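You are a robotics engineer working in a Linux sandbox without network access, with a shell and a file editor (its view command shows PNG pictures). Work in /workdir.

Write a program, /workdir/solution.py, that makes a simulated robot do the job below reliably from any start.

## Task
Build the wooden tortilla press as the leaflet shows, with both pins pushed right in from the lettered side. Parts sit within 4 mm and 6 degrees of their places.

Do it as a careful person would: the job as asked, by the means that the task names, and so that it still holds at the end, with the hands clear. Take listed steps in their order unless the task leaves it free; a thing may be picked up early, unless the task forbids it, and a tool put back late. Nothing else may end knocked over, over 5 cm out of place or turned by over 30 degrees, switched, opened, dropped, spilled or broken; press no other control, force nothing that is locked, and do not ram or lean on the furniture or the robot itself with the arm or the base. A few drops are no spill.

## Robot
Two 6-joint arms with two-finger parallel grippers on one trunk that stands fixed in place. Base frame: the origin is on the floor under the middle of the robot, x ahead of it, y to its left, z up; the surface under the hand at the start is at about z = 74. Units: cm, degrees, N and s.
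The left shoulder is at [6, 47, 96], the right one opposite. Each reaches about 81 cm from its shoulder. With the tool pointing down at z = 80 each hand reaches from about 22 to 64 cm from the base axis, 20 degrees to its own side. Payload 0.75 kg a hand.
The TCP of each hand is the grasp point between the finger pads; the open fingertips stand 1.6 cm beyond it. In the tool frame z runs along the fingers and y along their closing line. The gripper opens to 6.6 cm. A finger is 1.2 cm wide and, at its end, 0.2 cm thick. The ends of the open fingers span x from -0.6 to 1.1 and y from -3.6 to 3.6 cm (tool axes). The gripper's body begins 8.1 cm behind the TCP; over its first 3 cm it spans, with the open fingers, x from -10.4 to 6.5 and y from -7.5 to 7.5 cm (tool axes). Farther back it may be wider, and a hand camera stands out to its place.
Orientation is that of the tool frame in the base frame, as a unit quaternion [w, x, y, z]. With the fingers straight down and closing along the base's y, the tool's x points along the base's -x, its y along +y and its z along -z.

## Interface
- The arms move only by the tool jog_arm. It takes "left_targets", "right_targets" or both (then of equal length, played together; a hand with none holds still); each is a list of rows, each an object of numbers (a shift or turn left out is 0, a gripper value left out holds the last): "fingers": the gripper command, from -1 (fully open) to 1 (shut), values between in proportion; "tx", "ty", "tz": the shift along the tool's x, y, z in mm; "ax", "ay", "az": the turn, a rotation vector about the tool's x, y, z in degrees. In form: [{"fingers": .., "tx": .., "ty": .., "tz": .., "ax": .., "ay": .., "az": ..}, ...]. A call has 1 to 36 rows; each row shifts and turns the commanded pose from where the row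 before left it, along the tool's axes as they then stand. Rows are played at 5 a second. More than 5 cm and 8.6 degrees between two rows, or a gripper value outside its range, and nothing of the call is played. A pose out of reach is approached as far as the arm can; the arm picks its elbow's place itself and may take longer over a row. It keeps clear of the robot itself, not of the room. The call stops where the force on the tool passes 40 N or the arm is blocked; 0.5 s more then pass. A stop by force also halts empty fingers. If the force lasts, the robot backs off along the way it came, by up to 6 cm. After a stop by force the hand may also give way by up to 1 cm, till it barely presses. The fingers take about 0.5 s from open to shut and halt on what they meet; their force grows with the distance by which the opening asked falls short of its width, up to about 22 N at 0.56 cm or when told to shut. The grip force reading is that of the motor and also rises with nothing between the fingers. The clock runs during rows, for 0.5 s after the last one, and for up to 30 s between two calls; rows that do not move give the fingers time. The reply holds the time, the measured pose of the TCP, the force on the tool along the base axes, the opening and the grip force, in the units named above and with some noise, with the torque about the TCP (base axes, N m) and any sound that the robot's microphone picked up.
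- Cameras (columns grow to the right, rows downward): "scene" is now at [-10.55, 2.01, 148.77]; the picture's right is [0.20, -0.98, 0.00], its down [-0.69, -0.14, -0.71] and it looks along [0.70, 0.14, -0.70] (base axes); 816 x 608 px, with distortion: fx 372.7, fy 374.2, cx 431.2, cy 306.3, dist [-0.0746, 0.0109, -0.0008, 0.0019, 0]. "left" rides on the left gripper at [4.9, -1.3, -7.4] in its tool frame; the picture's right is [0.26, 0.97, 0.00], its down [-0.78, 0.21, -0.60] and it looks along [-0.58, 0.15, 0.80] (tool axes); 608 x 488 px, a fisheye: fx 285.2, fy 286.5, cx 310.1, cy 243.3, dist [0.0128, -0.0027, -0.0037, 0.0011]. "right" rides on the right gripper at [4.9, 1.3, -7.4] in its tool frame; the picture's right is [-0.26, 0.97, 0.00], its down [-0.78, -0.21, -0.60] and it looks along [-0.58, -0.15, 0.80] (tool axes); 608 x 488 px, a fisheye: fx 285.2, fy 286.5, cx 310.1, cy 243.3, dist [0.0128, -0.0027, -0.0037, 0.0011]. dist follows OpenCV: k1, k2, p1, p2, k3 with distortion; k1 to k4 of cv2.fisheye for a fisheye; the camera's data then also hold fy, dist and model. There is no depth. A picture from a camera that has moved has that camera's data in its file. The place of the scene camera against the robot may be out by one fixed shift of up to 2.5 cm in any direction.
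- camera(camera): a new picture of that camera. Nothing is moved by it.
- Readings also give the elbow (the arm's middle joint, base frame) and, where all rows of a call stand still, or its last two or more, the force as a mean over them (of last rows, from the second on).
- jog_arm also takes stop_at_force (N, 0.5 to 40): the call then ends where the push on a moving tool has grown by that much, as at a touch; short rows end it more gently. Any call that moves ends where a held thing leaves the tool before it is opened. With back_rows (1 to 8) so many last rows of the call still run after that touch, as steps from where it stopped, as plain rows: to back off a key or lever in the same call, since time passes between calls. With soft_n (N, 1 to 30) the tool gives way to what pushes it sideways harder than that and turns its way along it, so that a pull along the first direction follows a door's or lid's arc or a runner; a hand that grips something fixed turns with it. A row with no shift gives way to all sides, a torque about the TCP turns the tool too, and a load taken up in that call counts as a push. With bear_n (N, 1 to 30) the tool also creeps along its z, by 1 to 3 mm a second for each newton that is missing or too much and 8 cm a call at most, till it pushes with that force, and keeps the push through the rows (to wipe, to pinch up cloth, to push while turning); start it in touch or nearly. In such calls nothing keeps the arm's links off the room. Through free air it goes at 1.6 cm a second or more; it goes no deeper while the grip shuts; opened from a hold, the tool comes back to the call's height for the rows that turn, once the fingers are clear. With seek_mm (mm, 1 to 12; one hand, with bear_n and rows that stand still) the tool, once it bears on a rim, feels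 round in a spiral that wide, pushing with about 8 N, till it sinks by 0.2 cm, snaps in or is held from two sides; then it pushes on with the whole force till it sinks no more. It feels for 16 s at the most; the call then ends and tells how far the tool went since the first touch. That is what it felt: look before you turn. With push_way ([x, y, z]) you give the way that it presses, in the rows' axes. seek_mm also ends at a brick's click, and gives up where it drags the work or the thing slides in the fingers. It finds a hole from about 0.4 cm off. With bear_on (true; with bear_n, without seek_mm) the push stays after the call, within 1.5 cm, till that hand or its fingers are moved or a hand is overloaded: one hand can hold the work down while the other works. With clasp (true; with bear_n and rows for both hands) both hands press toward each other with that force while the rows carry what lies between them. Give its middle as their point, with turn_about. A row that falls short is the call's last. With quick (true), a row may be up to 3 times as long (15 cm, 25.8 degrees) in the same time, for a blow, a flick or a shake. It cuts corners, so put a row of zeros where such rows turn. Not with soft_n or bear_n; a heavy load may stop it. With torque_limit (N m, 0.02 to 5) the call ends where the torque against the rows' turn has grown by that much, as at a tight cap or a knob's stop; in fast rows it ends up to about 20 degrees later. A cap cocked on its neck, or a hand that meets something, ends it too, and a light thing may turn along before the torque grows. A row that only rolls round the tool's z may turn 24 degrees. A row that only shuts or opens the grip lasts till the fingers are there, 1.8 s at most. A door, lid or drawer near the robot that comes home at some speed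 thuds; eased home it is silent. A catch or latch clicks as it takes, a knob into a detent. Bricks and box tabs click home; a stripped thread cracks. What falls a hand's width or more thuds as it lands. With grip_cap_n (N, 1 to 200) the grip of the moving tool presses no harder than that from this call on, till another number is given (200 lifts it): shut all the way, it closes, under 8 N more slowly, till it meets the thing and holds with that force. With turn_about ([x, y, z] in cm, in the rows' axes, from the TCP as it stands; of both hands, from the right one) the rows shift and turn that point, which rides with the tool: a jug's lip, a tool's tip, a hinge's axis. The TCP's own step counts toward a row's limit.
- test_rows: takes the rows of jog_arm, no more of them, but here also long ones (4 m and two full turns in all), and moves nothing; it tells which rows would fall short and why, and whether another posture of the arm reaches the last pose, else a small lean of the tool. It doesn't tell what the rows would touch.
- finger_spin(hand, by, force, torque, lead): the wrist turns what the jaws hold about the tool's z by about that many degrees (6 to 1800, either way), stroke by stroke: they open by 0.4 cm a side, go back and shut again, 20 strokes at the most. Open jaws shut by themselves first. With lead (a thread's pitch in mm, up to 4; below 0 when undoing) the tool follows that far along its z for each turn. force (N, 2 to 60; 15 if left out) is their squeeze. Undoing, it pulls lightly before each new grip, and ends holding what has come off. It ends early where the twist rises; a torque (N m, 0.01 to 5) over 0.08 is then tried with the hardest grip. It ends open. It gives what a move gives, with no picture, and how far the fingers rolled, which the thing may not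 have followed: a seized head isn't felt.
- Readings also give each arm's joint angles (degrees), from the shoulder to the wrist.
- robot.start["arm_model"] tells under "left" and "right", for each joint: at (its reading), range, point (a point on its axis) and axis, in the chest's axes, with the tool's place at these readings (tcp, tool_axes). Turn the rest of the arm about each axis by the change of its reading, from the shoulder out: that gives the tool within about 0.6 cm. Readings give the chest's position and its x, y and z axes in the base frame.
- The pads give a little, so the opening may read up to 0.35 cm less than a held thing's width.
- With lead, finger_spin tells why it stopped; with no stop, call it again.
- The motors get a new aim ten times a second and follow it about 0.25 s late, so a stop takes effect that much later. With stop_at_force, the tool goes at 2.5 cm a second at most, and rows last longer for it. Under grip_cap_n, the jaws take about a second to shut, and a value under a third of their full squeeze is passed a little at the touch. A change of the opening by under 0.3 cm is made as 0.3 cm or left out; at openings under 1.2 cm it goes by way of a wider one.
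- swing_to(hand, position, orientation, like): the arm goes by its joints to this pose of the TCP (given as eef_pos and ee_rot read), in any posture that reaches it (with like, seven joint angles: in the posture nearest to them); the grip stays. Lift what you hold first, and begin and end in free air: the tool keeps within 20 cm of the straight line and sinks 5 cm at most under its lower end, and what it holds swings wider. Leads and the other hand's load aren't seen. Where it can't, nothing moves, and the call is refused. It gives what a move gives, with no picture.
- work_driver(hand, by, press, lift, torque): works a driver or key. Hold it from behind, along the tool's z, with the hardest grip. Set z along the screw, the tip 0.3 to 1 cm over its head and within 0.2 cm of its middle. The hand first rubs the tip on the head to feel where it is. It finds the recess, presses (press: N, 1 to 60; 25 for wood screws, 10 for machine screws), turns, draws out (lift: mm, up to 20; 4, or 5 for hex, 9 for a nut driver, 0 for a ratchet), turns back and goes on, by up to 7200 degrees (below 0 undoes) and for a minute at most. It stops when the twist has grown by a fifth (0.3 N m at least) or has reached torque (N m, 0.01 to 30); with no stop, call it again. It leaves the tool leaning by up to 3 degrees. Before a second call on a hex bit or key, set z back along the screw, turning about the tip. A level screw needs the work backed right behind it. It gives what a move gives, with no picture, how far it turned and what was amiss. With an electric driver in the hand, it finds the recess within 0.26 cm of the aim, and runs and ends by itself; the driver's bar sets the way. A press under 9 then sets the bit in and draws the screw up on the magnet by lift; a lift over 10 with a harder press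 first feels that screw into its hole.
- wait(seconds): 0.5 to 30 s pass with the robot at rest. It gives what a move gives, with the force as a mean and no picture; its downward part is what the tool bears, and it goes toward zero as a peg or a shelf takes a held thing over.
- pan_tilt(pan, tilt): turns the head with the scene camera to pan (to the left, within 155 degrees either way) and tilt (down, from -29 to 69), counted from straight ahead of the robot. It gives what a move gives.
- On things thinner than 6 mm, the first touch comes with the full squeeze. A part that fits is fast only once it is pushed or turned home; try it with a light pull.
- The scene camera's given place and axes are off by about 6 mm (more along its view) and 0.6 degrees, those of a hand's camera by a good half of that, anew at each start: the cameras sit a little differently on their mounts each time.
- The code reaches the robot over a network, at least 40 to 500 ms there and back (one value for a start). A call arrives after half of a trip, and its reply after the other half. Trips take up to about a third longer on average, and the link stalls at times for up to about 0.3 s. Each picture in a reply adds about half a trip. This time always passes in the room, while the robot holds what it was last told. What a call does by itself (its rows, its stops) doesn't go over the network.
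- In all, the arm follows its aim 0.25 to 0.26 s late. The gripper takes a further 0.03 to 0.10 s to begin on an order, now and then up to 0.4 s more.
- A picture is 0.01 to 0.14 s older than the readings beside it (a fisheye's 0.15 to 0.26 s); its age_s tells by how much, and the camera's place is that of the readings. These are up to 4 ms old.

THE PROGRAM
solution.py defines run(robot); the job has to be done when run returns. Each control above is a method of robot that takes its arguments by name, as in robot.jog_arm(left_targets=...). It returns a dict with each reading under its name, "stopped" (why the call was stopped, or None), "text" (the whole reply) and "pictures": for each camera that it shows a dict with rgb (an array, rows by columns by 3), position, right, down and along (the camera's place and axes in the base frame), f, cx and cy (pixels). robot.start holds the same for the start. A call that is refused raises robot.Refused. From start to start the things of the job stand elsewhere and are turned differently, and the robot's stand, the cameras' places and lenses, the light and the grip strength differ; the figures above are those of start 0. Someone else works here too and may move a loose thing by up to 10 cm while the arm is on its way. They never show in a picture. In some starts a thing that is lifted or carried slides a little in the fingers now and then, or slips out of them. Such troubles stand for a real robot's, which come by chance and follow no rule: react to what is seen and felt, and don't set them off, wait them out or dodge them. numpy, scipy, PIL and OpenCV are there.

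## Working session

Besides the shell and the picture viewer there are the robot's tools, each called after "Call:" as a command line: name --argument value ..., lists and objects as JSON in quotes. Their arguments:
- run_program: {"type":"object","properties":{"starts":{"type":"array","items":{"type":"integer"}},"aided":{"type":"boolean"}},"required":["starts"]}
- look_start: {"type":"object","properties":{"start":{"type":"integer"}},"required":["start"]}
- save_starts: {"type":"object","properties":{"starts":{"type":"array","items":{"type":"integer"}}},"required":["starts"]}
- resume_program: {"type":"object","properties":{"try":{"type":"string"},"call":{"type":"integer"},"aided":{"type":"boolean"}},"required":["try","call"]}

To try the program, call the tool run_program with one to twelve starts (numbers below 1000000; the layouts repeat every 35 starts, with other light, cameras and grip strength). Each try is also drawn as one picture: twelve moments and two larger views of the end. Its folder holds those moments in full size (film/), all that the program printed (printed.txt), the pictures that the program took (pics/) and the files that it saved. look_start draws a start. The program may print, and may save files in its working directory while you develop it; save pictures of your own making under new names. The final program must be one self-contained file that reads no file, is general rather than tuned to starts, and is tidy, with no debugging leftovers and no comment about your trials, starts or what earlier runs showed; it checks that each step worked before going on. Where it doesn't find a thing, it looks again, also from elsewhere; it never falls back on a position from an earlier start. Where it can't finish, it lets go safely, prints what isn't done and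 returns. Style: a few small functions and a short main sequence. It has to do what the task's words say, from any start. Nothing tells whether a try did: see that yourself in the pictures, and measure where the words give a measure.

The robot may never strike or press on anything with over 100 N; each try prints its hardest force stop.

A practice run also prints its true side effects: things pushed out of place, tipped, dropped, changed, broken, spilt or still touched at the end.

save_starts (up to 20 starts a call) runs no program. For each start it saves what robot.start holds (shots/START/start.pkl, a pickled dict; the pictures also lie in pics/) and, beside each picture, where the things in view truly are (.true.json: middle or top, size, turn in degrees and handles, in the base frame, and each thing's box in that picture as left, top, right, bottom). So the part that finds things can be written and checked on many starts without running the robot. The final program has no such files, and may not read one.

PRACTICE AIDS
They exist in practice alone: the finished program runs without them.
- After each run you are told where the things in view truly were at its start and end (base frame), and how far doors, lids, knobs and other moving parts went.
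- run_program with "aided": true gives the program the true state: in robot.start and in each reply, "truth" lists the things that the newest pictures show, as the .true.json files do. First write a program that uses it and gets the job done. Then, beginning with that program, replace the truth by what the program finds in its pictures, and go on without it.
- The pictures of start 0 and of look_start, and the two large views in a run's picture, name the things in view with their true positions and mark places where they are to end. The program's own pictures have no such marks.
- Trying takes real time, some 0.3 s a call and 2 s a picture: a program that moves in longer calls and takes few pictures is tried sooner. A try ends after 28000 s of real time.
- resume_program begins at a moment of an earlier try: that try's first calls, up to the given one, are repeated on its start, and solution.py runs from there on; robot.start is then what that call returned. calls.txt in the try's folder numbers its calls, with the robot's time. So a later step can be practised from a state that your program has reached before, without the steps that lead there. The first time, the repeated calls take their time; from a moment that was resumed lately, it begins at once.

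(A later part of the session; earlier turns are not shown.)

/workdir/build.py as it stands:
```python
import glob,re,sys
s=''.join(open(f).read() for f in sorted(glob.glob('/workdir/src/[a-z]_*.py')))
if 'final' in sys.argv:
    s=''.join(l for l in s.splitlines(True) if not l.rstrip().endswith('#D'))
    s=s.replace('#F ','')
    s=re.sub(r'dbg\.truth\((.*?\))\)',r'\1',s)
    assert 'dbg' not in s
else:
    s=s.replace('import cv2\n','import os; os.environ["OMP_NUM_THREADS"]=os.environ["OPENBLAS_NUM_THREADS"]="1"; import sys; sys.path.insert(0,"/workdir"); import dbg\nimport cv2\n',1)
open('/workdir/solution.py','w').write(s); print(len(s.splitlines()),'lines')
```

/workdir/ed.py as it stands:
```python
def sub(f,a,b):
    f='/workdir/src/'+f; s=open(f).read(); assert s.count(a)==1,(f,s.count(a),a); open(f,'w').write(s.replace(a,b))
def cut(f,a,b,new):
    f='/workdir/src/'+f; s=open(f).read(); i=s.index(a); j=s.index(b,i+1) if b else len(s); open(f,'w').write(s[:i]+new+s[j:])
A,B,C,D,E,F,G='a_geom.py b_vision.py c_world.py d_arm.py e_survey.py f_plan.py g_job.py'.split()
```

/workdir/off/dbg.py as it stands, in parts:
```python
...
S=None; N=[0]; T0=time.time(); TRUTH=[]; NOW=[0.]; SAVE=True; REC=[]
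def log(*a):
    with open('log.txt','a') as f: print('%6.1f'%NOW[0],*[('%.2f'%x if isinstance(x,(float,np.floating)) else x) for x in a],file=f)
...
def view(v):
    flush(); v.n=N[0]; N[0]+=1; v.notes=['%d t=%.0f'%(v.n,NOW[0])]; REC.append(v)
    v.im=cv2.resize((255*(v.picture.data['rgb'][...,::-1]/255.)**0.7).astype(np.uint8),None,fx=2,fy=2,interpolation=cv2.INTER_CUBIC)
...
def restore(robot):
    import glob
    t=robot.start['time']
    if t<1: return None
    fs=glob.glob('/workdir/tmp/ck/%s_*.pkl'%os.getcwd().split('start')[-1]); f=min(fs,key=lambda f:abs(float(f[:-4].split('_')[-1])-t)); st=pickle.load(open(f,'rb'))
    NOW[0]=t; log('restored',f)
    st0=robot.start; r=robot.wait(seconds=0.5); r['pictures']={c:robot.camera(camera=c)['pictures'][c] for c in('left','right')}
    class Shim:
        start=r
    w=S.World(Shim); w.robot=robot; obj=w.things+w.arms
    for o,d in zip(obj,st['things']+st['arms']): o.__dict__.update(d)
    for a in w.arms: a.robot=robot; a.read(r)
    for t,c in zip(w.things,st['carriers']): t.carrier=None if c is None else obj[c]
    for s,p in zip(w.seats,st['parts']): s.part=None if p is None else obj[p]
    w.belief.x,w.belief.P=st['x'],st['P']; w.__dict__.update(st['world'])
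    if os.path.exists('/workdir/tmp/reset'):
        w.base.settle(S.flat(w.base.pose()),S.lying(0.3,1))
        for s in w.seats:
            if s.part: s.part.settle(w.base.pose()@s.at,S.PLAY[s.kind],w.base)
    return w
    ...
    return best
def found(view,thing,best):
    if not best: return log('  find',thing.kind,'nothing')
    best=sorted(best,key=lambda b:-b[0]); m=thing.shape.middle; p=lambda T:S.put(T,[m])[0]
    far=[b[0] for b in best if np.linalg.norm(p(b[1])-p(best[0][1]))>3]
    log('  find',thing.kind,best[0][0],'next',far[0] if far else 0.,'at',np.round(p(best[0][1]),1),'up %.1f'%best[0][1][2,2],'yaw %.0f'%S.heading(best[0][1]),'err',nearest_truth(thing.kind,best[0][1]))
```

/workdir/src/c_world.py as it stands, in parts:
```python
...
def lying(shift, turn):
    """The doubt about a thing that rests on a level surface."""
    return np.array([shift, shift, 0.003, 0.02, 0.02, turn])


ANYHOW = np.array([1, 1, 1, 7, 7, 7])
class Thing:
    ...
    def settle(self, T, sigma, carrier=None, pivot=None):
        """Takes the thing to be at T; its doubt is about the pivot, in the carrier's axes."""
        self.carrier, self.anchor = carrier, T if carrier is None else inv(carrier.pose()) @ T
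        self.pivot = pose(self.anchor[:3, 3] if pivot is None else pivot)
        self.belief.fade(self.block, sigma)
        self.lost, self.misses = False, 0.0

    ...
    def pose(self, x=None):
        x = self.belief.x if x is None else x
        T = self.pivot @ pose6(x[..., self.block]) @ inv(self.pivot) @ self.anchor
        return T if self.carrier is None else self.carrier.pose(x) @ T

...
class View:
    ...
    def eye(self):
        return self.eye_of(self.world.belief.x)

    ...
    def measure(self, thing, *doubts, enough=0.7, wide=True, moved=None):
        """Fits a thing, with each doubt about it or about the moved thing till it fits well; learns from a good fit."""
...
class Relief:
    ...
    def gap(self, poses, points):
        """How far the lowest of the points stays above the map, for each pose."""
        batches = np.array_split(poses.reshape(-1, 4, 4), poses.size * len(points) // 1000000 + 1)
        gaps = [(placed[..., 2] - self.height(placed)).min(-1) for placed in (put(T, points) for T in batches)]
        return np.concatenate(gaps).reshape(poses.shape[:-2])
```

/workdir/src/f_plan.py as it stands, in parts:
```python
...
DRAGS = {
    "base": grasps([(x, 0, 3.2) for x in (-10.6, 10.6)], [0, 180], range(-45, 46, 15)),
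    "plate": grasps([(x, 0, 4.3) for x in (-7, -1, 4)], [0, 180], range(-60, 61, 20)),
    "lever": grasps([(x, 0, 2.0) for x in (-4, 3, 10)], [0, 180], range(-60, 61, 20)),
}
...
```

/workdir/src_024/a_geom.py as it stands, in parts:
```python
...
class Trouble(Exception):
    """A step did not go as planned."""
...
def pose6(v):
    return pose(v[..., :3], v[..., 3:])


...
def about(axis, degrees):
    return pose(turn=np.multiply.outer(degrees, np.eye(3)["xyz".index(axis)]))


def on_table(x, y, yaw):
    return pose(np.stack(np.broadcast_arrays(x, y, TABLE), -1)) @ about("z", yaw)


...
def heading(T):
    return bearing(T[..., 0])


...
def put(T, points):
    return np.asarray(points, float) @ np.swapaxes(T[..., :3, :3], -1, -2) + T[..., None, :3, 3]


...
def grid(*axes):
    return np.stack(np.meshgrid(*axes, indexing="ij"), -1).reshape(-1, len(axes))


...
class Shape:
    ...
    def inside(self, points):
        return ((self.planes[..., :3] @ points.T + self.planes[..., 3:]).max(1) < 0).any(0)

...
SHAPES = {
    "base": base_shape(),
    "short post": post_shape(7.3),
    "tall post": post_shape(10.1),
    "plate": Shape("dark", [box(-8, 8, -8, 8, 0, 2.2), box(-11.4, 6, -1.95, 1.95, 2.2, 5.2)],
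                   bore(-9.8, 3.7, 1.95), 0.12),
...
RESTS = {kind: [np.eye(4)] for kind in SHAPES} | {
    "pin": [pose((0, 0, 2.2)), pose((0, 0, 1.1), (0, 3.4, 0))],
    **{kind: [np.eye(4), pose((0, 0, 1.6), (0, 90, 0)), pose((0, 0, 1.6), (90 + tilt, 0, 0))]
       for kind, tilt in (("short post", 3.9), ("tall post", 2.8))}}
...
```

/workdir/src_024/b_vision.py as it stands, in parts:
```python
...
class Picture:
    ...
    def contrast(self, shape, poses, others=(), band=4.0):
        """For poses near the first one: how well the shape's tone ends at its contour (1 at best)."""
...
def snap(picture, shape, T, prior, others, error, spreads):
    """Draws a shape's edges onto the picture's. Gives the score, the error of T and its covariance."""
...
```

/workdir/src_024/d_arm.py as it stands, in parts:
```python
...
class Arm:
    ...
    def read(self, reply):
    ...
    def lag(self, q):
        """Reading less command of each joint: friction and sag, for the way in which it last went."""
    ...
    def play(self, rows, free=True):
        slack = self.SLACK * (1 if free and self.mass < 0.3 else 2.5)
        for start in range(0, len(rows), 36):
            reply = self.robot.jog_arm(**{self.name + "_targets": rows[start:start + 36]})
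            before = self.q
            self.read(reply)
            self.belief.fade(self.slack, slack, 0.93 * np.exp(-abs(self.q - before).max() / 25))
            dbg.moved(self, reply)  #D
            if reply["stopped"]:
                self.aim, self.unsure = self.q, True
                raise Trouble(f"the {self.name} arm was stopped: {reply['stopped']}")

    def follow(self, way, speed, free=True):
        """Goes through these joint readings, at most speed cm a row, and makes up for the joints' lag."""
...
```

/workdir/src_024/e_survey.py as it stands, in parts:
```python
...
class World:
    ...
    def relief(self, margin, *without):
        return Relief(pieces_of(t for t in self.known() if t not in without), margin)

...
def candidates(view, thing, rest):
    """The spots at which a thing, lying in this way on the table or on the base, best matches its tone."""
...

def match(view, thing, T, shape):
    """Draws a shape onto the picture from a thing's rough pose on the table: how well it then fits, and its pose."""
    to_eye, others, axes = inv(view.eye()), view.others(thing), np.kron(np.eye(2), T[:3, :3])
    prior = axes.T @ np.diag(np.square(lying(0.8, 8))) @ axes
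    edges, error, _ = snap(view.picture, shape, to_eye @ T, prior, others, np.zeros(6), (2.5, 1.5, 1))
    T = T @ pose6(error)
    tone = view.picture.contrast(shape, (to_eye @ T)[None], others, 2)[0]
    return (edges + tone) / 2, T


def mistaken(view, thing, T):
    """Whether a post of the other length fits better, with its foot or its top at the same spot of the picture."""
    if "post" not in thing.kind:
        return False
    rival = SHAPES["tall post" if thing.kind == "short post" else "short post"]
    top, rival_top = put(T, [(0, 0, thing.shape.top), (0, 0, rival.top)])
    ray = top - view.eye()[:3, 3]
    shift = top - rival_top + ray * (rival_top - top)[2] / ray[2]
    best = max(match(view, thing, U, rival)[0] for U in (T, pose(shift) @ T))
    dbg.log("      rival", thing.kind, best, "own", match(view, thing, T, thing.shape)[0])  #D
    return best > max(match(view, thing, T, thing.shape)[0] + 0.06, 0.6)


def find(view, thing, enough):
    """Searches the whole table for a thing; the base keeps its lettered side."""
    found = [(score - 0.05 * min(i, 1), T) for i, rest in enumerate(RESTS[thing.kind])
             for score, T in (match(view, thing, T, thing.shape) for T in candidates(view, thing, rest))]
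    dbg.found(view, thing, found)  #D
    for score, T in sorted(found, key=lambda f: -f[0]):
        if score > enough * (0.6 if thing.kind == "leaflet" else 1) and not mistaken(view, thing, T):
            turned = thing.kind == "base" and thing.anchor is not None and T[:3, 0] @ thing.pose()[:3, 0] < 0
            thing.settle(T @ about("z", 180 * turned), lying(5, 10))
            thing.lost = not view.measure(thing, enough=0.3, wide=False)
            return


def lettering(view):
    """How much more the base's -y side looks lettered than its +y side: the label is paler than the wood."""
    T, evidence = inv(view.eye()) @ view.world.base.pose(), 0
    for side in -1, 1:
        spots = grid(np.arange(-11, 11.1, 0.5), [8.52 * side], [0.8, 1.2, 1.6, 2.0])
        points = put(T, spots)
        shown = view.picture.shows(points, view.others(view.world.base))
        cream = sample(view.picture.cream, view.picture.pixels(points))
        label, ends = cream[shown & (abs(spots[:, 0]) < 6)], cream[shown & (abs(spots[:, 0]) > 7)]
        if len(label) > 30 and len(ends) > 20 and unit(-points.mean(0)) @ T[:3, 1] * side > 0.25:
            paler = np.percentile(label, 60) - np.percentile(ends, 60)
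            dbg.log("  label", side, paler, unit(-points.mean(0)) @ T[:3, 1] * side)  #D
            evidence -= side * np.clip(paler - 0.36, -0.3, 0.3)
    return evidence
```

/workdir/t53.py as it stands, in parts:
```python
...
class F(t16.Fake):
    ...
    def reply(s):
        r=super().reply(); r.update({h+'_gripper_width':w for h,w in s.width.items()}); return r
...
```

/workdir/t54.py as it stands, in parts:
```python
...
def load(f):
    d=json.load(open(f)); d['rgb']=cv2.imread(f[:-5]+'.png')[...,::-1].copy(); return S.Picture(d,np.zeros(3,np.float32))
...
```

```bash
cd /workdir; python3 - <<'E'
from ed import *
cut(E,'def match(view, thing, T, shape):','\n\ndef mistaken','''def tumbles(world, thing):
    """Poses in which a dropped thing may have come to rest on or against others, near where it fell."""
    shape, T, random = thing.shape, thing.pose(), np.random.default_rng()
    places = random.normal((*put(T, [shape.middle])[0, :2], heading(T)), (3.5, 3.5, 15 if thing.kind in DRAGS else 90), (400, 3))
    rests = np.array(RESTS[thing.kind][thing.kind not in DRAGS:])[random.integers(1 + ("post" in thing.kind), size=400)]
    tilts = pose(turn=grid(*[np.arange(-45, 46, 7.5)] * 2, [0]))
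    poses = on_table(*places.T)[:, None] @ tilts @ (pose(-put(rests, [shape.middle])[:, 0]) @ rests)[:, None]
    cloud = grid(*np.linspace(shape.corners.min(0) + 0.01, shape.corners.max(0) - 0.01, 11).T)
    gaps = world.relief(0).gap(poses, cloud[shape.inside(cloud)])
    return pose(np.outer(-gaps.max(1), (0, 0, 1))) @ poses[range(400), gaps.argmax(1)]


def match(view, thing, T, shape, doubt=lying(0.8, 8), spreads=(2.5, 1.5, 1)):
    """Draws a shape onto the picture from a thing's rough pose: how well edges and tone then fit, and its pose."""
    to_eye, others, axes = inv(view.eye()), view.others(thing), np.kron(np.eye(2), T[:3, :3])
    prior = axes.T @ np.diag(np.square(doubt)) @ axes
    edges, error, _ = snap(view.picture, shape, to_eye @ T, prior, others, np.zeros(6), spreads)
    T = T @ pose6(error)
    tone = view.picture.contrast(shape, (to_eye @ T)[None], others, 2)[0]
    return (edges + tone) / 2, T, edges, tone
''')
E
python3 build.py; sed -n 303,312p runs/024_start90/calls.txt | cut -c1-120; ls runs/024_start90/pics | grep scene.png | sed -n 14,22p; cat lib0.py | head -40
```

```text
1852 lines
303 595.9 s jog_arm
304 598.3 s jog_arm
305 602.1 s jog_arm
306 603.1 s swing_to
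307 604.4 s pan_tilt
308 604.6 s camera
309 607.6 s jog_arm
310 612.7 s jog_arm
311 612.9 s camera
312 615.4 s jog_arm
378_scene.png
380_scene.png
382_scene.png
388_scene.png
419_scene.png
421_scene.png
423_scene.png
429_scene.png
460_scene.png
import json,pickle,numpy as np,cv2
def truth(s):
    th={}
    for c in ['scene','left','right']:
        for t in json.load(open(f'shots/{s}/pics/000_{c}.true.json'))['things']:
            th[(t['name'],tuple(t['centre']))]=t
    return list(th.values())
def start(s): return pickle.load(open(f'shots/{s}/start.pkl','rb'))
def proj(pic,P):
    R=np.array([pic['right'],pic['down'],pic['along']]); Q=(np.asarray(P,float)-pic['position'])@R.T
    d=pic['dist']
    if pic['model']=='fisheye':
        r=np.hypot(Q[...,0],Q[...,1])+1e-9; t=np.arctan2(r,Q[...,2]); t2=t*t
        k=t*(1+t2*(d[0]+t2*(d[1]+t2*(d[2]+t2*d[3]))))/r
        return np.stack([Q[...,0]*k*pic['f']+pic['cx'],Q[...,1]*k*pic['fy']+pic['cy']],-1)
    x=Q[...,0]/Q[...,2];y=Q[...,1]/Q[...,2];r2=x*x+y*y;k=1+r2*(d[0]+r2*(d[1]+r2*d[4]))
    return np.stack([(x*k+2*d[2]*x*y+d[3]*(r2+2*x*x))*pic['f']+pic['cx'],(y*k+d[2]*(r2+2*y*y)+2*d[3]*x*y)*pic['fy']+pic['cy']],-1)
def topview(pic,z=74,k=2.0):
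    X,Y=np.meshgrid(np.arange(105,5,-1/k),np.arange(80,-70,-1/k),indexing='ij')
    uv=proj(pic,np.stack([X,Y,0*X+z],-1)).astype(np.float32)
    return cv2.remap(np.ascontiguousarray(pic['rgb'][...,::-1]),uv[...,0],uv[...,1],cv2.INTER_LINEAR)
```

```bash
cd /workdir; cat >> dbg.py <<'E'
DROPS=None; PENDING=[False]
def drop(arm,rows):
    # practice experiment: opens the fingers part way through a carry; tmp/drop holds "kind fraction" lines or "random"
    global DROPS
    if DROPS is None:
        DROPS={}; txt=open('/workdir/tmp/drop').read().strip() if os.path.exists('/workdir/tmp/drop') else ''
        if txt.startswith('random'):
            r=np.random.default_rng(int(os.getcwd().split('start')[-1])); ks=txt.split(',')[1:]
            DROPS={k:r.uniform(.55,.98) for k in ks}
        elif txt: DROPS={l.rsplit(' ',1)[0]:float(l.split()[-1]) for l in txt.split('\n')}
    fr=sys._getframe(3)
    if arm.load and arm.load.kind in DROPS and fr.f_code.co_name=='travel' and fr.f_back.f_code.co_name=='run':
        f=DROPS.pop(arm.load.kind); n=min(int(len(rows)*f),len(rows)-1); PENDING[0]=True; log('TESTDROP',arm.load.kind,f,n,len(rows))
        return rows[:n]+[dict(rows[n],fingers=-0.9)]+rows[n+1:n+3]
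    return rows
def dropped(arm):
    if PENDING[0]:
        PENDING[0]=False; arm.aim,arm.unsure=arm.q-arm.lag(arm.q),True; raise S.Trouble('test drop')
def dump(view,thing):
    w=view.world
    pickle.dump(dict(data=view.picture.data,table=view.picture.table_colour,eye=view.eye(),kind=thing.kind,T=thing.pose(),wtable=w.table,truth=TRUTH,
        screens=[(next((k for k,s in S.SHAPES.items() if s is sh),None) or sh.corners[0][1]*-2,U) for sh,U in view.screens],
        known=[(t.kind,t.pose()) for t in w.known()]),open('d/find_%03d_%s.pkl'%(view.n,thing.kind[:2]),'wb'))
E
python3 - <<'E'
from ed import *
sub(D,'''        slack = self.SLACK * (1 if free and self.mass < 0.3 else 2.5)
''','''        slack = self.SLACK * (1 if free and self.mass < 0.3 else 2.5)
        rows = dbg.drop(self, rows)  #D
''')
sub(D,'''                raise Trouble(f"the {self.name} arm was stopped: {reply['stopped']}")
''','''                raise Trouble(f"the {self.name} arm was stopped: {reply['stopped']}")
        dbg.dropped(self)  #D
''')
cut(E,'def find(view, thing, enough):','\n\ndef lettering','''def find(view, thing, enough):
    """Searches the whole table for a thing; the base keeps its lettered side."""
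    thing.dropped and dbg.dump(view, thing)  #D
    found = [(score - 0.05 * min(i, 1), T, lying(5, 10)) for i, rest in enumerate(RESTS[thing.kind])
             for score, T, _, _ in (match(view, thing, T, thing.shape) for T in candidates(view, thing, rest))]
    if thing.dropped and all(score < 0.74 for score, _, _ in found):
        matches = [match(view, thing, T, thing.shape, ANYHOW * 0.7, (4, 2, 1)) for T in tumbles(view.world, thing)]
        found += [(0.85 * edges + 0.15 * tone + 0.03, T, ANYHOW) for _, T, edges, tone in matches]
    dbg.found(view, thing, found)  #D
    for score, T, doubt in sorted(found, key=lambda f: -f[0]):
        if score > enough * (0.6 if thing.kind == "leaflet" else 1) and not mistaken(view, thing, T):
            turned = thing.kind == "base" and thing.anchor is not None and T[:3, 0] @ thing.pose()[:3, 0] < 0
            thing.settle(T @ about("z", 180 * turned), doubt)
            thing.lost = not view.measure(thing, enough=0.3, wide=False)
            return
''')
E
python3 - <<'E'
s=open('/workdir/dbg.py').read()
s=s.replace("def found(view,thing,best):\n","def found(view,thing,best):\n    best=[b[:2] for b in best]\n")
s=s.replace("    for o,d in zip(obj,st['things']+st['arms']): o.__dict__.update(d)\n    for a in w.arms: a.robot=robot","    for s in w.seats: s.pushes_left=8\n    for o,d in zip(obj,st['things']+st['arms']): o.__dict__.update(d)\n    if os.path.exists('/workdir/tmp/markdrop'):\n        for t in w.things: t.dropped|=t.lost\n    for a in w.arms: a.robot=robot")
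open('/workdir/dbg.py','w').write(s)
E
python3 build.py; touch tmp/markdrop; rm -f tmp/reset tmp/drop; timeout 500 python3 t53.py 0 2>&1 | tail -3
```

```text
1858 lines
The press is built.
sim 833.8 calls 371 pics 191 real 50.335262298583984
```

Call:
resume_program --try "024_start90" --call 305 --aided true

```text
start 90: the program ran to its end; ended at 1214 s after 359 calls; force stops 0; side effects: none; picture: runs/025_start90/film.png
truly, at the start (base frame, cm): wooden press base middle [47.4, 6.2, 75.4], turned -3.0 degrees; short wooden post middle [31.0, 3.4, 77.6], turned 68.0 degrees; short wooden post middle [30.5, 23.4, 77.6], turned -24.0 degrees; tall wooden post middle [58.4, -16.8, 79.0], turned -50.0 degrees; tall wooden post middle [57.3, -7.8, 79.0], turned -86.0 degrees; wooden press plate middle [46.6, 38.5, 76.6], turned 23.0 degrees; wooden press lever middle [48.2, -34.4, 75.3], turned 6.0 degrees; wooden pin middle [46.6, -13.7, 76.2], turned -89.0 degrees; wooden pin middle [46.8, -20.1, 76.2], turned -89.0 degrees; pin rest middle [46.9, -17.0, 75.0], turned -89.0 degrees
truly, at the end (base frame, cm): wooden press base middle [41.5, 8.3, 75.4], turned -77.0 degrees; short wooden post middle [36.2, 17.2, 78.8], turned 103.0 degrees; short wooden post middle [42.3, 18.6, 78.8], turned -77.0 degrees; tall wooden post middle [40.8, -2.0, 80.2], turned -77.0 degrees; tall wooden post middle [47.0, -0.5, 80.3], turned -77.0 degrees; wooden press plate middle [41.1, 10.0, 79.4], turned -77.0 degrees; wooden press lever middle [41.2, 9.8, 83.3], turned -75.0 degrees; wooden pin middle [43.2, -1.4, 83.3], turned -77.0 degrees; wooden pin middle [38.7, 17.8, 80.4], turned -77.0 degrees; husk tamale middle [38.0, -78.8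, 76.8], turned -90.0 degrees; husk tamale middle [38.0, -86.6, 76.8], turned -90.0 degrees
the plate lies otherwise than it seemed
The press is built.
```

```bash
cd /workdir && wc -l src/*.py && cat src/a_geom.py src/b_vision.py
```

```text
  222 src/a_geom.py
  143 src/b_vision.py
  154 src/c_world.py
  245 src/d_arm.py
  155 src/e_survey.py
  394 src/f_plan.py
  544 src/g_job.py
 1857 total
"""Builds the wooden tortilla press: posts, plate, pin, lever, pin.

The parts are found by their colours and outlines, and a Kalman filter keeps their places
together with the errors of the arms and cameras. Units are cm and degrees; a pose is a
4 x 4 matrix, and most functions also take stacks of poses.
"""
import itertools

import cv2
import numpy as np
from numpy.linalg import inv, norm
from scipy.ndimage import grey_erosion, uniform_filter
from scipy.spatial.distance import cdist
from scipy.spatial.transform import Rotation

TABLE = 74.0
OPEN = 6.6


class Trouble(Exception):
    """A step did not go as planned."""


# ---------------------------------------------------------------- poses

def unit(v):
    return v / (norm(v, axis=-1, keepdims=True) + 1e-12)


def pose(at=(0, 0, 0), turn=(0, 0, 0)):
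    at, turn = np.broadcast_arrays(np.array(at, float), np.array(turn, float))
    T = np.zeros(at.shape[:-1] + (4, 4))
    turned = Rotation.from_rotvec(turn.reshape(-1, 3).copy(), degrees=True)
    T[..., :3, :3] = turned.as_matrix().reshape(at.shape + (3,))
    T[..., :3, 3], T[..., 3, 3] = at, 1
    return T


def pose6(v):
    return pose(v[..., :3], v[..., 3:])


def six(T):
    """Shift and rotation vector of a pose."""
    turn = Rotation.from_matrix(T[..., :3, :3].reshape(-1, 3, 3)).as_rotvec(degrees=True)
    return np.concatenate([T[..., :3, 3], turn.reshape(T.shape[:-2] + (3,))], -1)


def about(axis, degrees):
    return pose(turn=np.multiply.outer(degrees, np.eye(3)["xyz".index(axis)]))


def on_table(x, y, yaw):
    return pose(np.stack(np.broadcast_arrays(x, y, TABLE), -1)) @ about("z", yaw)


def bearing(way):
    return np.degrees(np.arctan2(way[..., 1], way[..., 0]))


def heading(T):
    return bearing(T[..., 0])


def raised(T, height):
    return pose((0, 0, height)) @ T


def flat(T):
    return on_table(T[0, 3], T[1, 3], heading(T))


def put(T, points):
    return np.asarray(points, float) @ np.swapaxes(T[..., :3, :3], -1, -2) + T[..., None, :3, 3]


def between(A, B):
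    """Poses along the straight way from A to B."""
    step = six(inv(A) @ B)
    count = int(max(norm(step[:3]), norm(step[3:]) / 5)) + 1
    return A @ pose6(np.outer(np.arange(1, count + 1) / count, step))


def grid(*axes):
    return np.stack(np.meshgrid(*axes, indexing="ij"), -1).reshape(-1, len(axes))


# ---------------------------------------------------------------- shapes

def loft(x0, x1, near, far=None):
    """A convex piece between two (y, z) sections."""
    return np.array([[(x0, *p) for p in near], [(x1, *p) for p in (near if far is None else far)]], float)


def box(x0, x1, y0, y1, z0, z1):
    return loft(x0, x1, [(y0, z0), (y1, z0), (y1, z1), (y0, z1)])


def disc(radius, z, corners=20):
    angle = np.arange(corners) * 2 * np.pi / corners
    return np.c_[radius * np.cos(angle), z + radius * np.sin(angle)]


def lathe(z, *profile):
    """Round pieces along x at height z, from (x, radius) pairs."""
    return [loft(x0, x1, disc(r0, z), disc(r1, z)) for (x0, r0), (x1, r1) in zip(profile, profile[1:])]


def bore(x, z, half_width):
    """The two rims of a pin hole."""
    return [(np.array([(x + a, s * half_width, b) for a, b in disc(0.69, z, 16)]), np.array([0.0, s, 0]))
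            for s in (-1, 1)]


class Shape:
    """A solid of convex pieces, with points spread along its edges."""
    SHARP, ROUND, RIM = range(3)

    def __init__(self, tone, pieces, rims=(), bevel=0.0, step=0.35, smooth=False):
        self.tone, self.bevel, self.smooth = tone, bevel, smooth
        self.pieces = [p.reshape(-1, 3) for p in pieces]
        self.corners = np.vstack(self.pieces)
        self.middle, self.top = (self.corners.min(0) + self.corners.max(0)) / 2, self.corners[:, 2].max()
        self.planes = np.tile([0, 0, 0, -1.0], (len(pieces), max(p.shape[1] for p in pieces) + 2, 1))
        edges = [(a, b, out, out, self.RIM) for rim, out in rims for a, b in zip(rim, np.roll(rim, -1, 0))]
        for planes, (A, B) in zip(self.planes, pieces):
            n, A2, B2 = len(A), np.roll(A, -1, 0), np.roll(B, -1, 0)
            caps = [np.cross(C[1] - C[0], C[2] - C[0]) for C in (A, B)]
            out, on = unit(np.vstack([np.cross(A2 - A, B - A), *caps])), np.vstack([A, A[0], B[0]])
            out *= np.sign(((on - (A + B).mean(0) / 2) * out).sum(1))[:, None]
            planes[:n + 2] = np.c_[out, -(out * on).sum(1)]
            for i in range(n):
                edges += [(A[i], A2[i], out[i], out[n], self.SHARP), (B[i], B2[i], out[i], out[n + 1], self.SHARP),
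                          (A[i], B[i], out[(i - 1) % n], out[i], self.ROUND if n > 8 else self.SHARP)]
        self.spread_points(edges, step)

    def spread_points(self, edges, step):
        """Samples the edges and drops the seams between pieces."""
        counts = [max(1, round(norm(e[1] - e[0]) / step)) for e in edges]
        a, b, face1, face2, kind = (np.repeat(v, counts, 0) for v in map(np.array, zip(*edges)))
        points = a + (b - a) * np.concatenate([(np.arange(c) + 0.5) / c for c in counts])[:, None]
        along = unit(b - a)
        fill = np.mean([self.inside(points + 0.02 * (np.cos(t) * face1 + np.sin(t) * np.cross(along, face1)))
                        for t in (np.arange(24) + 0.5) * np.pi / 12], 0)
        keep = (kind == self.RIM) | np.where(kind == self.ROUND, fill < 0.55, (abs(fill - 0.5) > 0.1) & (fill < 0.9))
        self.points, self.along, self.face1, self.face2, self.kind, self.hollow = (
            v[keep] for v in (points, along, face1, face2, kind, fill > 0.55))

    def inside(self, points):
        return ((self.planes[..., :3] @ points.T + self.planes[..., 3:]).max(1) < 0).any(0)

    def hides(self, eye, points, shrink=0.02):
        """Which points lie behind the solid, seen from the eye."""
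        rate = self.planes[..., :3] @ (points - eye).T
        rate = np.where(abs(rate) < 1e-9, 1e-9, rate)
        t = -(self.planes[..., :3] @ eye + self.planes[..., 3] + shrink)[..., None] / rate
        return (np.where(rate < 0, t, 0).max(1).clip(0) < np.where(rate > 0, t, 1).min(1).clip(None, 1)).any(0)

    def seen(self, eye):
        """The edge points that the eye sees: places, directions, outward ways, and which are on the contour."""
        ray = unit(eye - self.points)
        lit1, lit2 = (self.face1 * ray).sum(1), (self.face2 * ray).sum(1)
        sharp, contour = self.kind == self.SHARP, (lit1 * lit2 < 0) & ~self.hollow
        ok = np.where(self.kind == self.ROUND, contour, np.maximum(lit1, lit2) > 0.12) | self.hollow & sharp
        ok[ok] = ~self.hides(eye, self.points[ok])
        corner = (self.face1 + self.face2) / (1 + (self.face1 * self.face2).sum(1))[:, None]
        out = unit(np.cross(self.along, ray))
        out *= np.where((corner * out).sum(1) < 0, -1, 1)[:, None]
        if self.smooth:
            ok[ok] = ~self.hides(eye, eye + 3 * (self.points + 0.04 * out - eye)[ok], 0)
        rounding = (np.where(contour[:, None], out, unit(corner)) - corner) * (sharp & ~self.hollow)[:, None]
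        return (self.points + self.bevel * rounding)[ok], self.along[ok], out[ok], contour[ok]


def base_shape():
    pieces = [box(-12, 12, -8.5, 8.5, 0, 1.2), box(-8.2, 8.2, -8.5, 8.5, 1.2, 2.8)]
    for x0, x1 in (-12, -8.2), (8.2, 12):
        pieces.append(loft(x0, x1, [(-1.45, 1.2), (1.45, 1.2), (1.95, 2.8), (-1.95, 2.8)]))
        pieces += [loft(x0, x1, [(s * 4.85, 1.2), (s * 8.5, 1.2), (s * 8.5, 2.8), (s * 4.35, 2.8)]) for s in (-1, 1)]
    return Shape("dark", pieces, bevel=0.1)


def post_shape(height):
    foot = loft(-1.6, 1.6, [(-1.6, 0), (1.6, 0), (1.1, 1.6), (-1.1, 1.6)])
    return Shape("light", [foot, box(-1.6, 1.6, -1.1, 1.1, 1.6, height)], bore(0, height - 2, 1.1), 0.04, 0.25)


def finger_shape(opening, sections):
    """Both fingers in the tool frame, from sections (z, x from, x to, thickness)."""
    pieces = []
    for s in -1, 1:
        rings = [[(x, s * (opening / 2 + y), z) for x, y in ((x0, 0), (x1, 0), (x1, thick), (x0, thick))]
                 for z, x0, x1, thick in sections]
        pieces += [np.array(pair) for pair in zip(rings, rings[1:])]
    return Shape("black", pieces, step=0.25)


FINGER = [(1.58, -0.11, 0.89, 0.09), (-2, -0.73, 1.83, 0.92), (-4, -1.2, 2.6, 3.6), (-8, -2, 2.6, 3.6)]
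GRIPPER = Shape("black", [box(-4, 6.5, -7.5, 7.5, -12, -7), box(-4, 4, -4, 4, -24, -12)], step=9)
SHAPES = {
    "base": base_shape(),
    "short post": post_shape(7.3),
    "tall post": post_shape(10.1),
    "plate": Shape("dark", [box(-8, 8, -8, 8, 0, 2.2), box(-11.4, 6, -1.95, 1.95, 2.2, 5.2)],
                   bore(-9.8, 3.7, 1.95), 0.12),
    "lever": Shape("light", [box(-5.55, 12.95, -1.95, 1.95, 0, 2.6)]
                   + lathe(1.3, (-12.95, 1), (-12.6, 1.25), (-7.2, 1.05), (-5.55, 1.2)), bore(11.35, 1.3, 1.95), 0.03),
    "pin": Shape("dark", lathe(0, (-2, 0.85), (-1.75, 1.09), (0, 1.09)) + lathe(0, (0, 0.6), (8.6, 0.6), (9.3, 0.28)),
                 step=0.25, smooth=True),
    "pin rest": Shape("light", [box(-5.5, 5.5, -3, 3, 0, 1.6)]),
    "leaflet": Shape("grey", [np.array([[(x, y, z) for x, z in ((0, 0), (0.3, 0), (13.7, 26.5), (13.4, 26.5))]
                                         for y in (-21, 21)], float)], step=1),
}
RESTS = {kind: [np.eye(4)] for kind in SHAPES} | {
    "pin": [pose((0, 0, 2.2)), pose((0, 0, 1.1), (0, 3.4, 0))],
    **{kind: [np.eye(4), pose((0, 0, 1.6), (0, 90, 0)), pose((0, 0, 1.6), (90 + tilt, 0, 0))]
       for kind, tilt in (("short post", 3.9), ("tall post", 2.8))}}
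HOLES = {"short post": (0, 0, 5.3), "tall post": (0, 0, 8.1), "plate": (-9.8, 0, 3.7), "lever": (11.35, 0, 1.3)}
PLAY = {"short post": (0.12, 0.08, 0.03, 1, 0.5, 1.2), "tall post": (0.12, 0.08, 0.03, 1, 0.5, 1.2),
        "plate": (0.12, 0.1, 0.01, 0.05, 0.05, 1), "lever": (0.15, 0.15, 0.01, 0.05, 0.05, 1.2),
        "pin": (0.1, 0.2, 0.05, 0.6, 0.6, 0.6)}
MASS = {"plate": 0.46, "lever": 0.14, "tall post": 0.045, "short post": 0.035, "pin": 0.015}


# ---------------------------------------------------------------- pictures

def sample(image, pixels):
    count = pixels.size // 2
    rows = np.resize(pixels.astype(np.float32), (count // 512 + 1, 512, 2))
    values = cv2.remap(image, rows, None, cv2.INTER_LINEAR, borderMode=cv2.BORDER_REPLICATE)
    return values.reshape(-1, *image.shape[2:])[:count].reshape(pixels.shape[:-1] + image.shape[2:])


def step_up(x):
    return 0.5 + 0.5 * np.tanh(x)


class Picture:
    """A picture with its lens, and maps of the tones that the things have against the table's colour."""

    def __init__(self, data, table_colour=None):
        self.data, self.size = data, np.array(data["rgb"].shape[1::-1])
        self.pose = pose(data["position"])
        self.pose[:3, :3] = Rotation.from_matrix(np.c_[data["right"], data["down"], data["along"]]).as_matrix()
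        rgb = cv2.GaussianBlur(data["rgb"].astype(np.float32), (0, 0), 0.6)
        self.colours = rgb @ np.float32([[1 / 3, 2, 0], [1 / 3, -2, 2], [1 / 3, 0, -2]])
        logs = np.log(cv2.GaussianBlur(rgb, (0, 0), 0.6) + 4) @ np.float32([[1, 0, 0], [-1, 1, 1], [0, -1, 0]])
        self.table_colour = self.find_table_colour(logs) if table_colour is None else table_colour
        red, yellow, bright = np.moveaxis(logs - self.table_colour, -1, 0)
        wood, dark = step_up((red + yellow - 0.24) / 0.08), step_up((red - yellow - 0.06) / 0.06)
        grey = (1 - wood) * step_up((red + yellow + 0.3) / 0.04) * step_up((bright + 0.9) / 0.1)
        paper, black = step_up((-red - yellow - 0.08) / 0.03), step_up((-bright - 1.1) / 0.2)
        self.cream = bright - 3 * red
        self.tones = {"dark": wood * np.maximum(dark, black), "light": wood * (1 - dark),
                      "grey": grey * (0.7 + 0.3 * paper), "black": (1 - wood) * black}

    def find_table_colour(self, logs):
        points = put(inv(self.pose), grid(np.arange(36, 64), np.arange(-35, 45), [TABLE]))
        values = sample(logs, self.pixels(points[self.shows(points)]))
        return np.median(values[values[:, 2] > np.percentile(values[:, 2], 65)], 0)

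    def pixels(self, points):
        """Where points (camera frame) lie in the picture."""
        k, (x, y, z) = self.data["dist"], np.moveaxis(points, -1, 0)
        if self.data["model"] == "fisheye":
            r = np.hypot(x, y) + 1e-9
            angle = np.arctan2(r, z)
            scale = angle * np.polyval([*k[3::-1], 1], angle ** 2) / r
            u, v = x * scale, y * scale
        else:
            x, y = x / z, y / z
            r2 = x * x + y * y
            scale = np.polyval([k[4], k[1], k[0], 1], r2) + 2 * (k[2] * y + k[3] * x)
            u, v = x * scale + k[3] * r2, y * scale + k[2] * r2
        return np.stack([u * self.data["f"] + self.data["cx"], v * self.data["fy"] + self.data["cy"]], -1)

    def shows(self, points, others=()):
        """Which points are in the picture and not behind the other (shape, pose) pairs."""
        pixels = self.pixels(points)
        ok = ((pixels > 4) & (pixels < self.size - 5)).all(-1) & (points[..., 2] > 0.5 * norm(points, axis=-1))
        for shape, T in others:
            ok[ok] = ~shape.hides(inv(T)[:3, 3], put(inv(T), points[ok]), -0.1)
        return ok

    def outline(self, shape, T, others):
        """The visible edge points of a shape at T: pixels, normals, and pixels moved per cm and degree."""
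        points, along, _, contour = shape.seen(inv(T)[:3, 3])
        ok = self.shows(put(T, points), others)
        if shape.tone == "black":
            ok &= contour & (points[:, 2] > FINGER[1][0] + 0.05)
        points, along = points[ok], along[ok]
        pixels = self.pixels(put(T, points))
        rates = np.stack([self.pixels(put(T, points + 1e-3 * e)) - pixels for e in np.eye(3)], -1) / 1e-3
        normals = unit(np.einsum("nij,nj->ni", rates, along))[:, ::-1] * (1, -1)
        shift = np.einsum("ni,nij->nj", normals, rates)
        return pixels, normals, np.c_[shift, np.radians(np.cross(points, shift))]

    def edges_near(self, pixels, normals, reach):
        """Offsets and strengths of the colour steps along each normal."""
        steps = np.arange(-reach - 1, reach + 1.01, 0.5)
        line, side = pixels[:, None] + steps[:, None] * normals[:, None], normals[:, None, ::-1] * (1.2, -1.2)
        colours = sum(sample(self.colours, line + s * side) for s in (-1, 0, 1)) / 3
        slope = norm(colours[:, 2:] - colours[:, :-2], axis=2)
        a, b, c = slope[:, :-2], slope[:, 1:-1], slope[:, 2:]
        strength = np.clip(b / (0.15 * colours[:, 2:-2, 0] + 4) - 0.15, 0, 1) ** 1.5
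        return steps[2:-2] + 0.25 * np.clip((a - c) / (a - 2 * b + c - 1e-6), -1, 1), strength * (b > a) * (b >= c)

    def blank(self, shape, T):
        """Takes a thing that is known off the map of its tone."""
        for piece in shape.pieces:
            corners = cv2.convexHull(np.int32(self.pixels(put(T, piece)).round()))
            cv2.fillConvexPoly(self.tones[shape.tone], corners, 0)

    def contrast(self, shape, poses, others=(), band=4.0):
        """For poses near the first one: how well the shape's tone ends at its contour (1 at best)."""
        eye = inv(poses[0])[:3, 3]
        points, _, out, contour = shape.seen(eye)
        out = out * band / self.data["f"] * norm(points - eye, axis=1)[:, None]
        ok = contour & self.shows(put(poses[0], points), others)
        ok[ok] = ~shape.hides(eye, (eye + 3 * (points + out - eye))[ok])
        ok = np.flatnonzero(ok)[::ok.sum() // 70 + 1]
        if len(ok) < 6:
            return np.zeros(len(poses))
        inner, outer = (sample(self.tones[shape.tone], self.pixels(put(poses, (points + s * out)[ok])))
                        for s in (-1, 1))
        return (inner - outer).mean(1)


def snap(picture, shape, T, prior, others, error, spreads):
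    """Draws a shape's edges onto the picture's. Gives the score, the error of T and its covariance."""
    weight = inv(prior)
    for spread in spreads:
        pixels, normals, rates = picture.outline(shape, T @ pose6(error), others)
        if len(pixels) < 15:
            return 0.0, error, prior
        offsets, strengths = picture.edges_near(pixels, normals, int(2.5 * spread + 1))
        step = np.zeros(6)
        for _ in range(5):
            misses = offsets - (rates @ step)[:, None]
            shares = strengths * np.exp(-0.5 * (misses / spread) ** 2)
            shares /= shares.sum(1, keepdims=True) + 0.05
            information = rates.T @ (rates * shares.sum(1)[:, None]) / (2 * spread ** 2) + weight
            pull = rates.T @ (shares * misses).sum(1) / (2 * spread ** 2) - weight @ (error + step)
            step += np.linalg.solve(information, pull)
        error = six(pose6(error) @ pose6(step))
    return shares.sum(1).mean() - 0.002 * error @ weight @ error, error, inv(information)


def fit(picture, shape, T, prior, others=(), wide=True):
    """The best match of a shape that is expected at T (camera frame) with this covariance."""
    rates = picture.outline(shape, T, others)[2]
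    doubt = np.sqrt(np.einsum("ni,ij,nj->", rates, prior, rates) / max(len(rates), 1))
    seeds = np.zeros((1, 6))
    if wide and doubt > 3.5:
        random, root = np.random.default_rng(0), np.linalg.cholesky(prior).T
        for scale, band, keep in (1.2, 6, 40), (0.3, 4, 20), (0.1, 3, 4):
            draws = seeds[random.integers(len(seeds), size=1500)] + scale * random.normal(size=(1500, 6)) @ root
            scores = picture.contrast(shape, T @ pose6(np.vstack([np.zeros(6), draws])), others, band)[1:]
            seeds = draws[np.argsort(0.003 * ((draws @ inv(root)) ** 2).sum(1) - scores)[:keep]]
        spans, axes = np.linalg.eigh(prior[:3, :3])
        line = np.outer(np.linspace(-2, 2, 10), np.r_[axes[:, 2], 0, 0, 0]) * np.sqrt(spans[2])
        seeds = np.vstack([np.zeros(6), seeds, line[:10 * (spans[2] > 5 * spans[1])]])
    tries = [snap(picture, shape, T, prior, others, seed, spreads) for i, seed in enumerate(seeds)
             for spreads in ((2.5, 1.5, 1), (6, 4, 2.5, 1.5, 1))[:2 if i < 2 else 1]]
    return snap(picture, shape, T, prior, others, max(tries, key=lambda t: t[0])[1], (1, 0.8))
```

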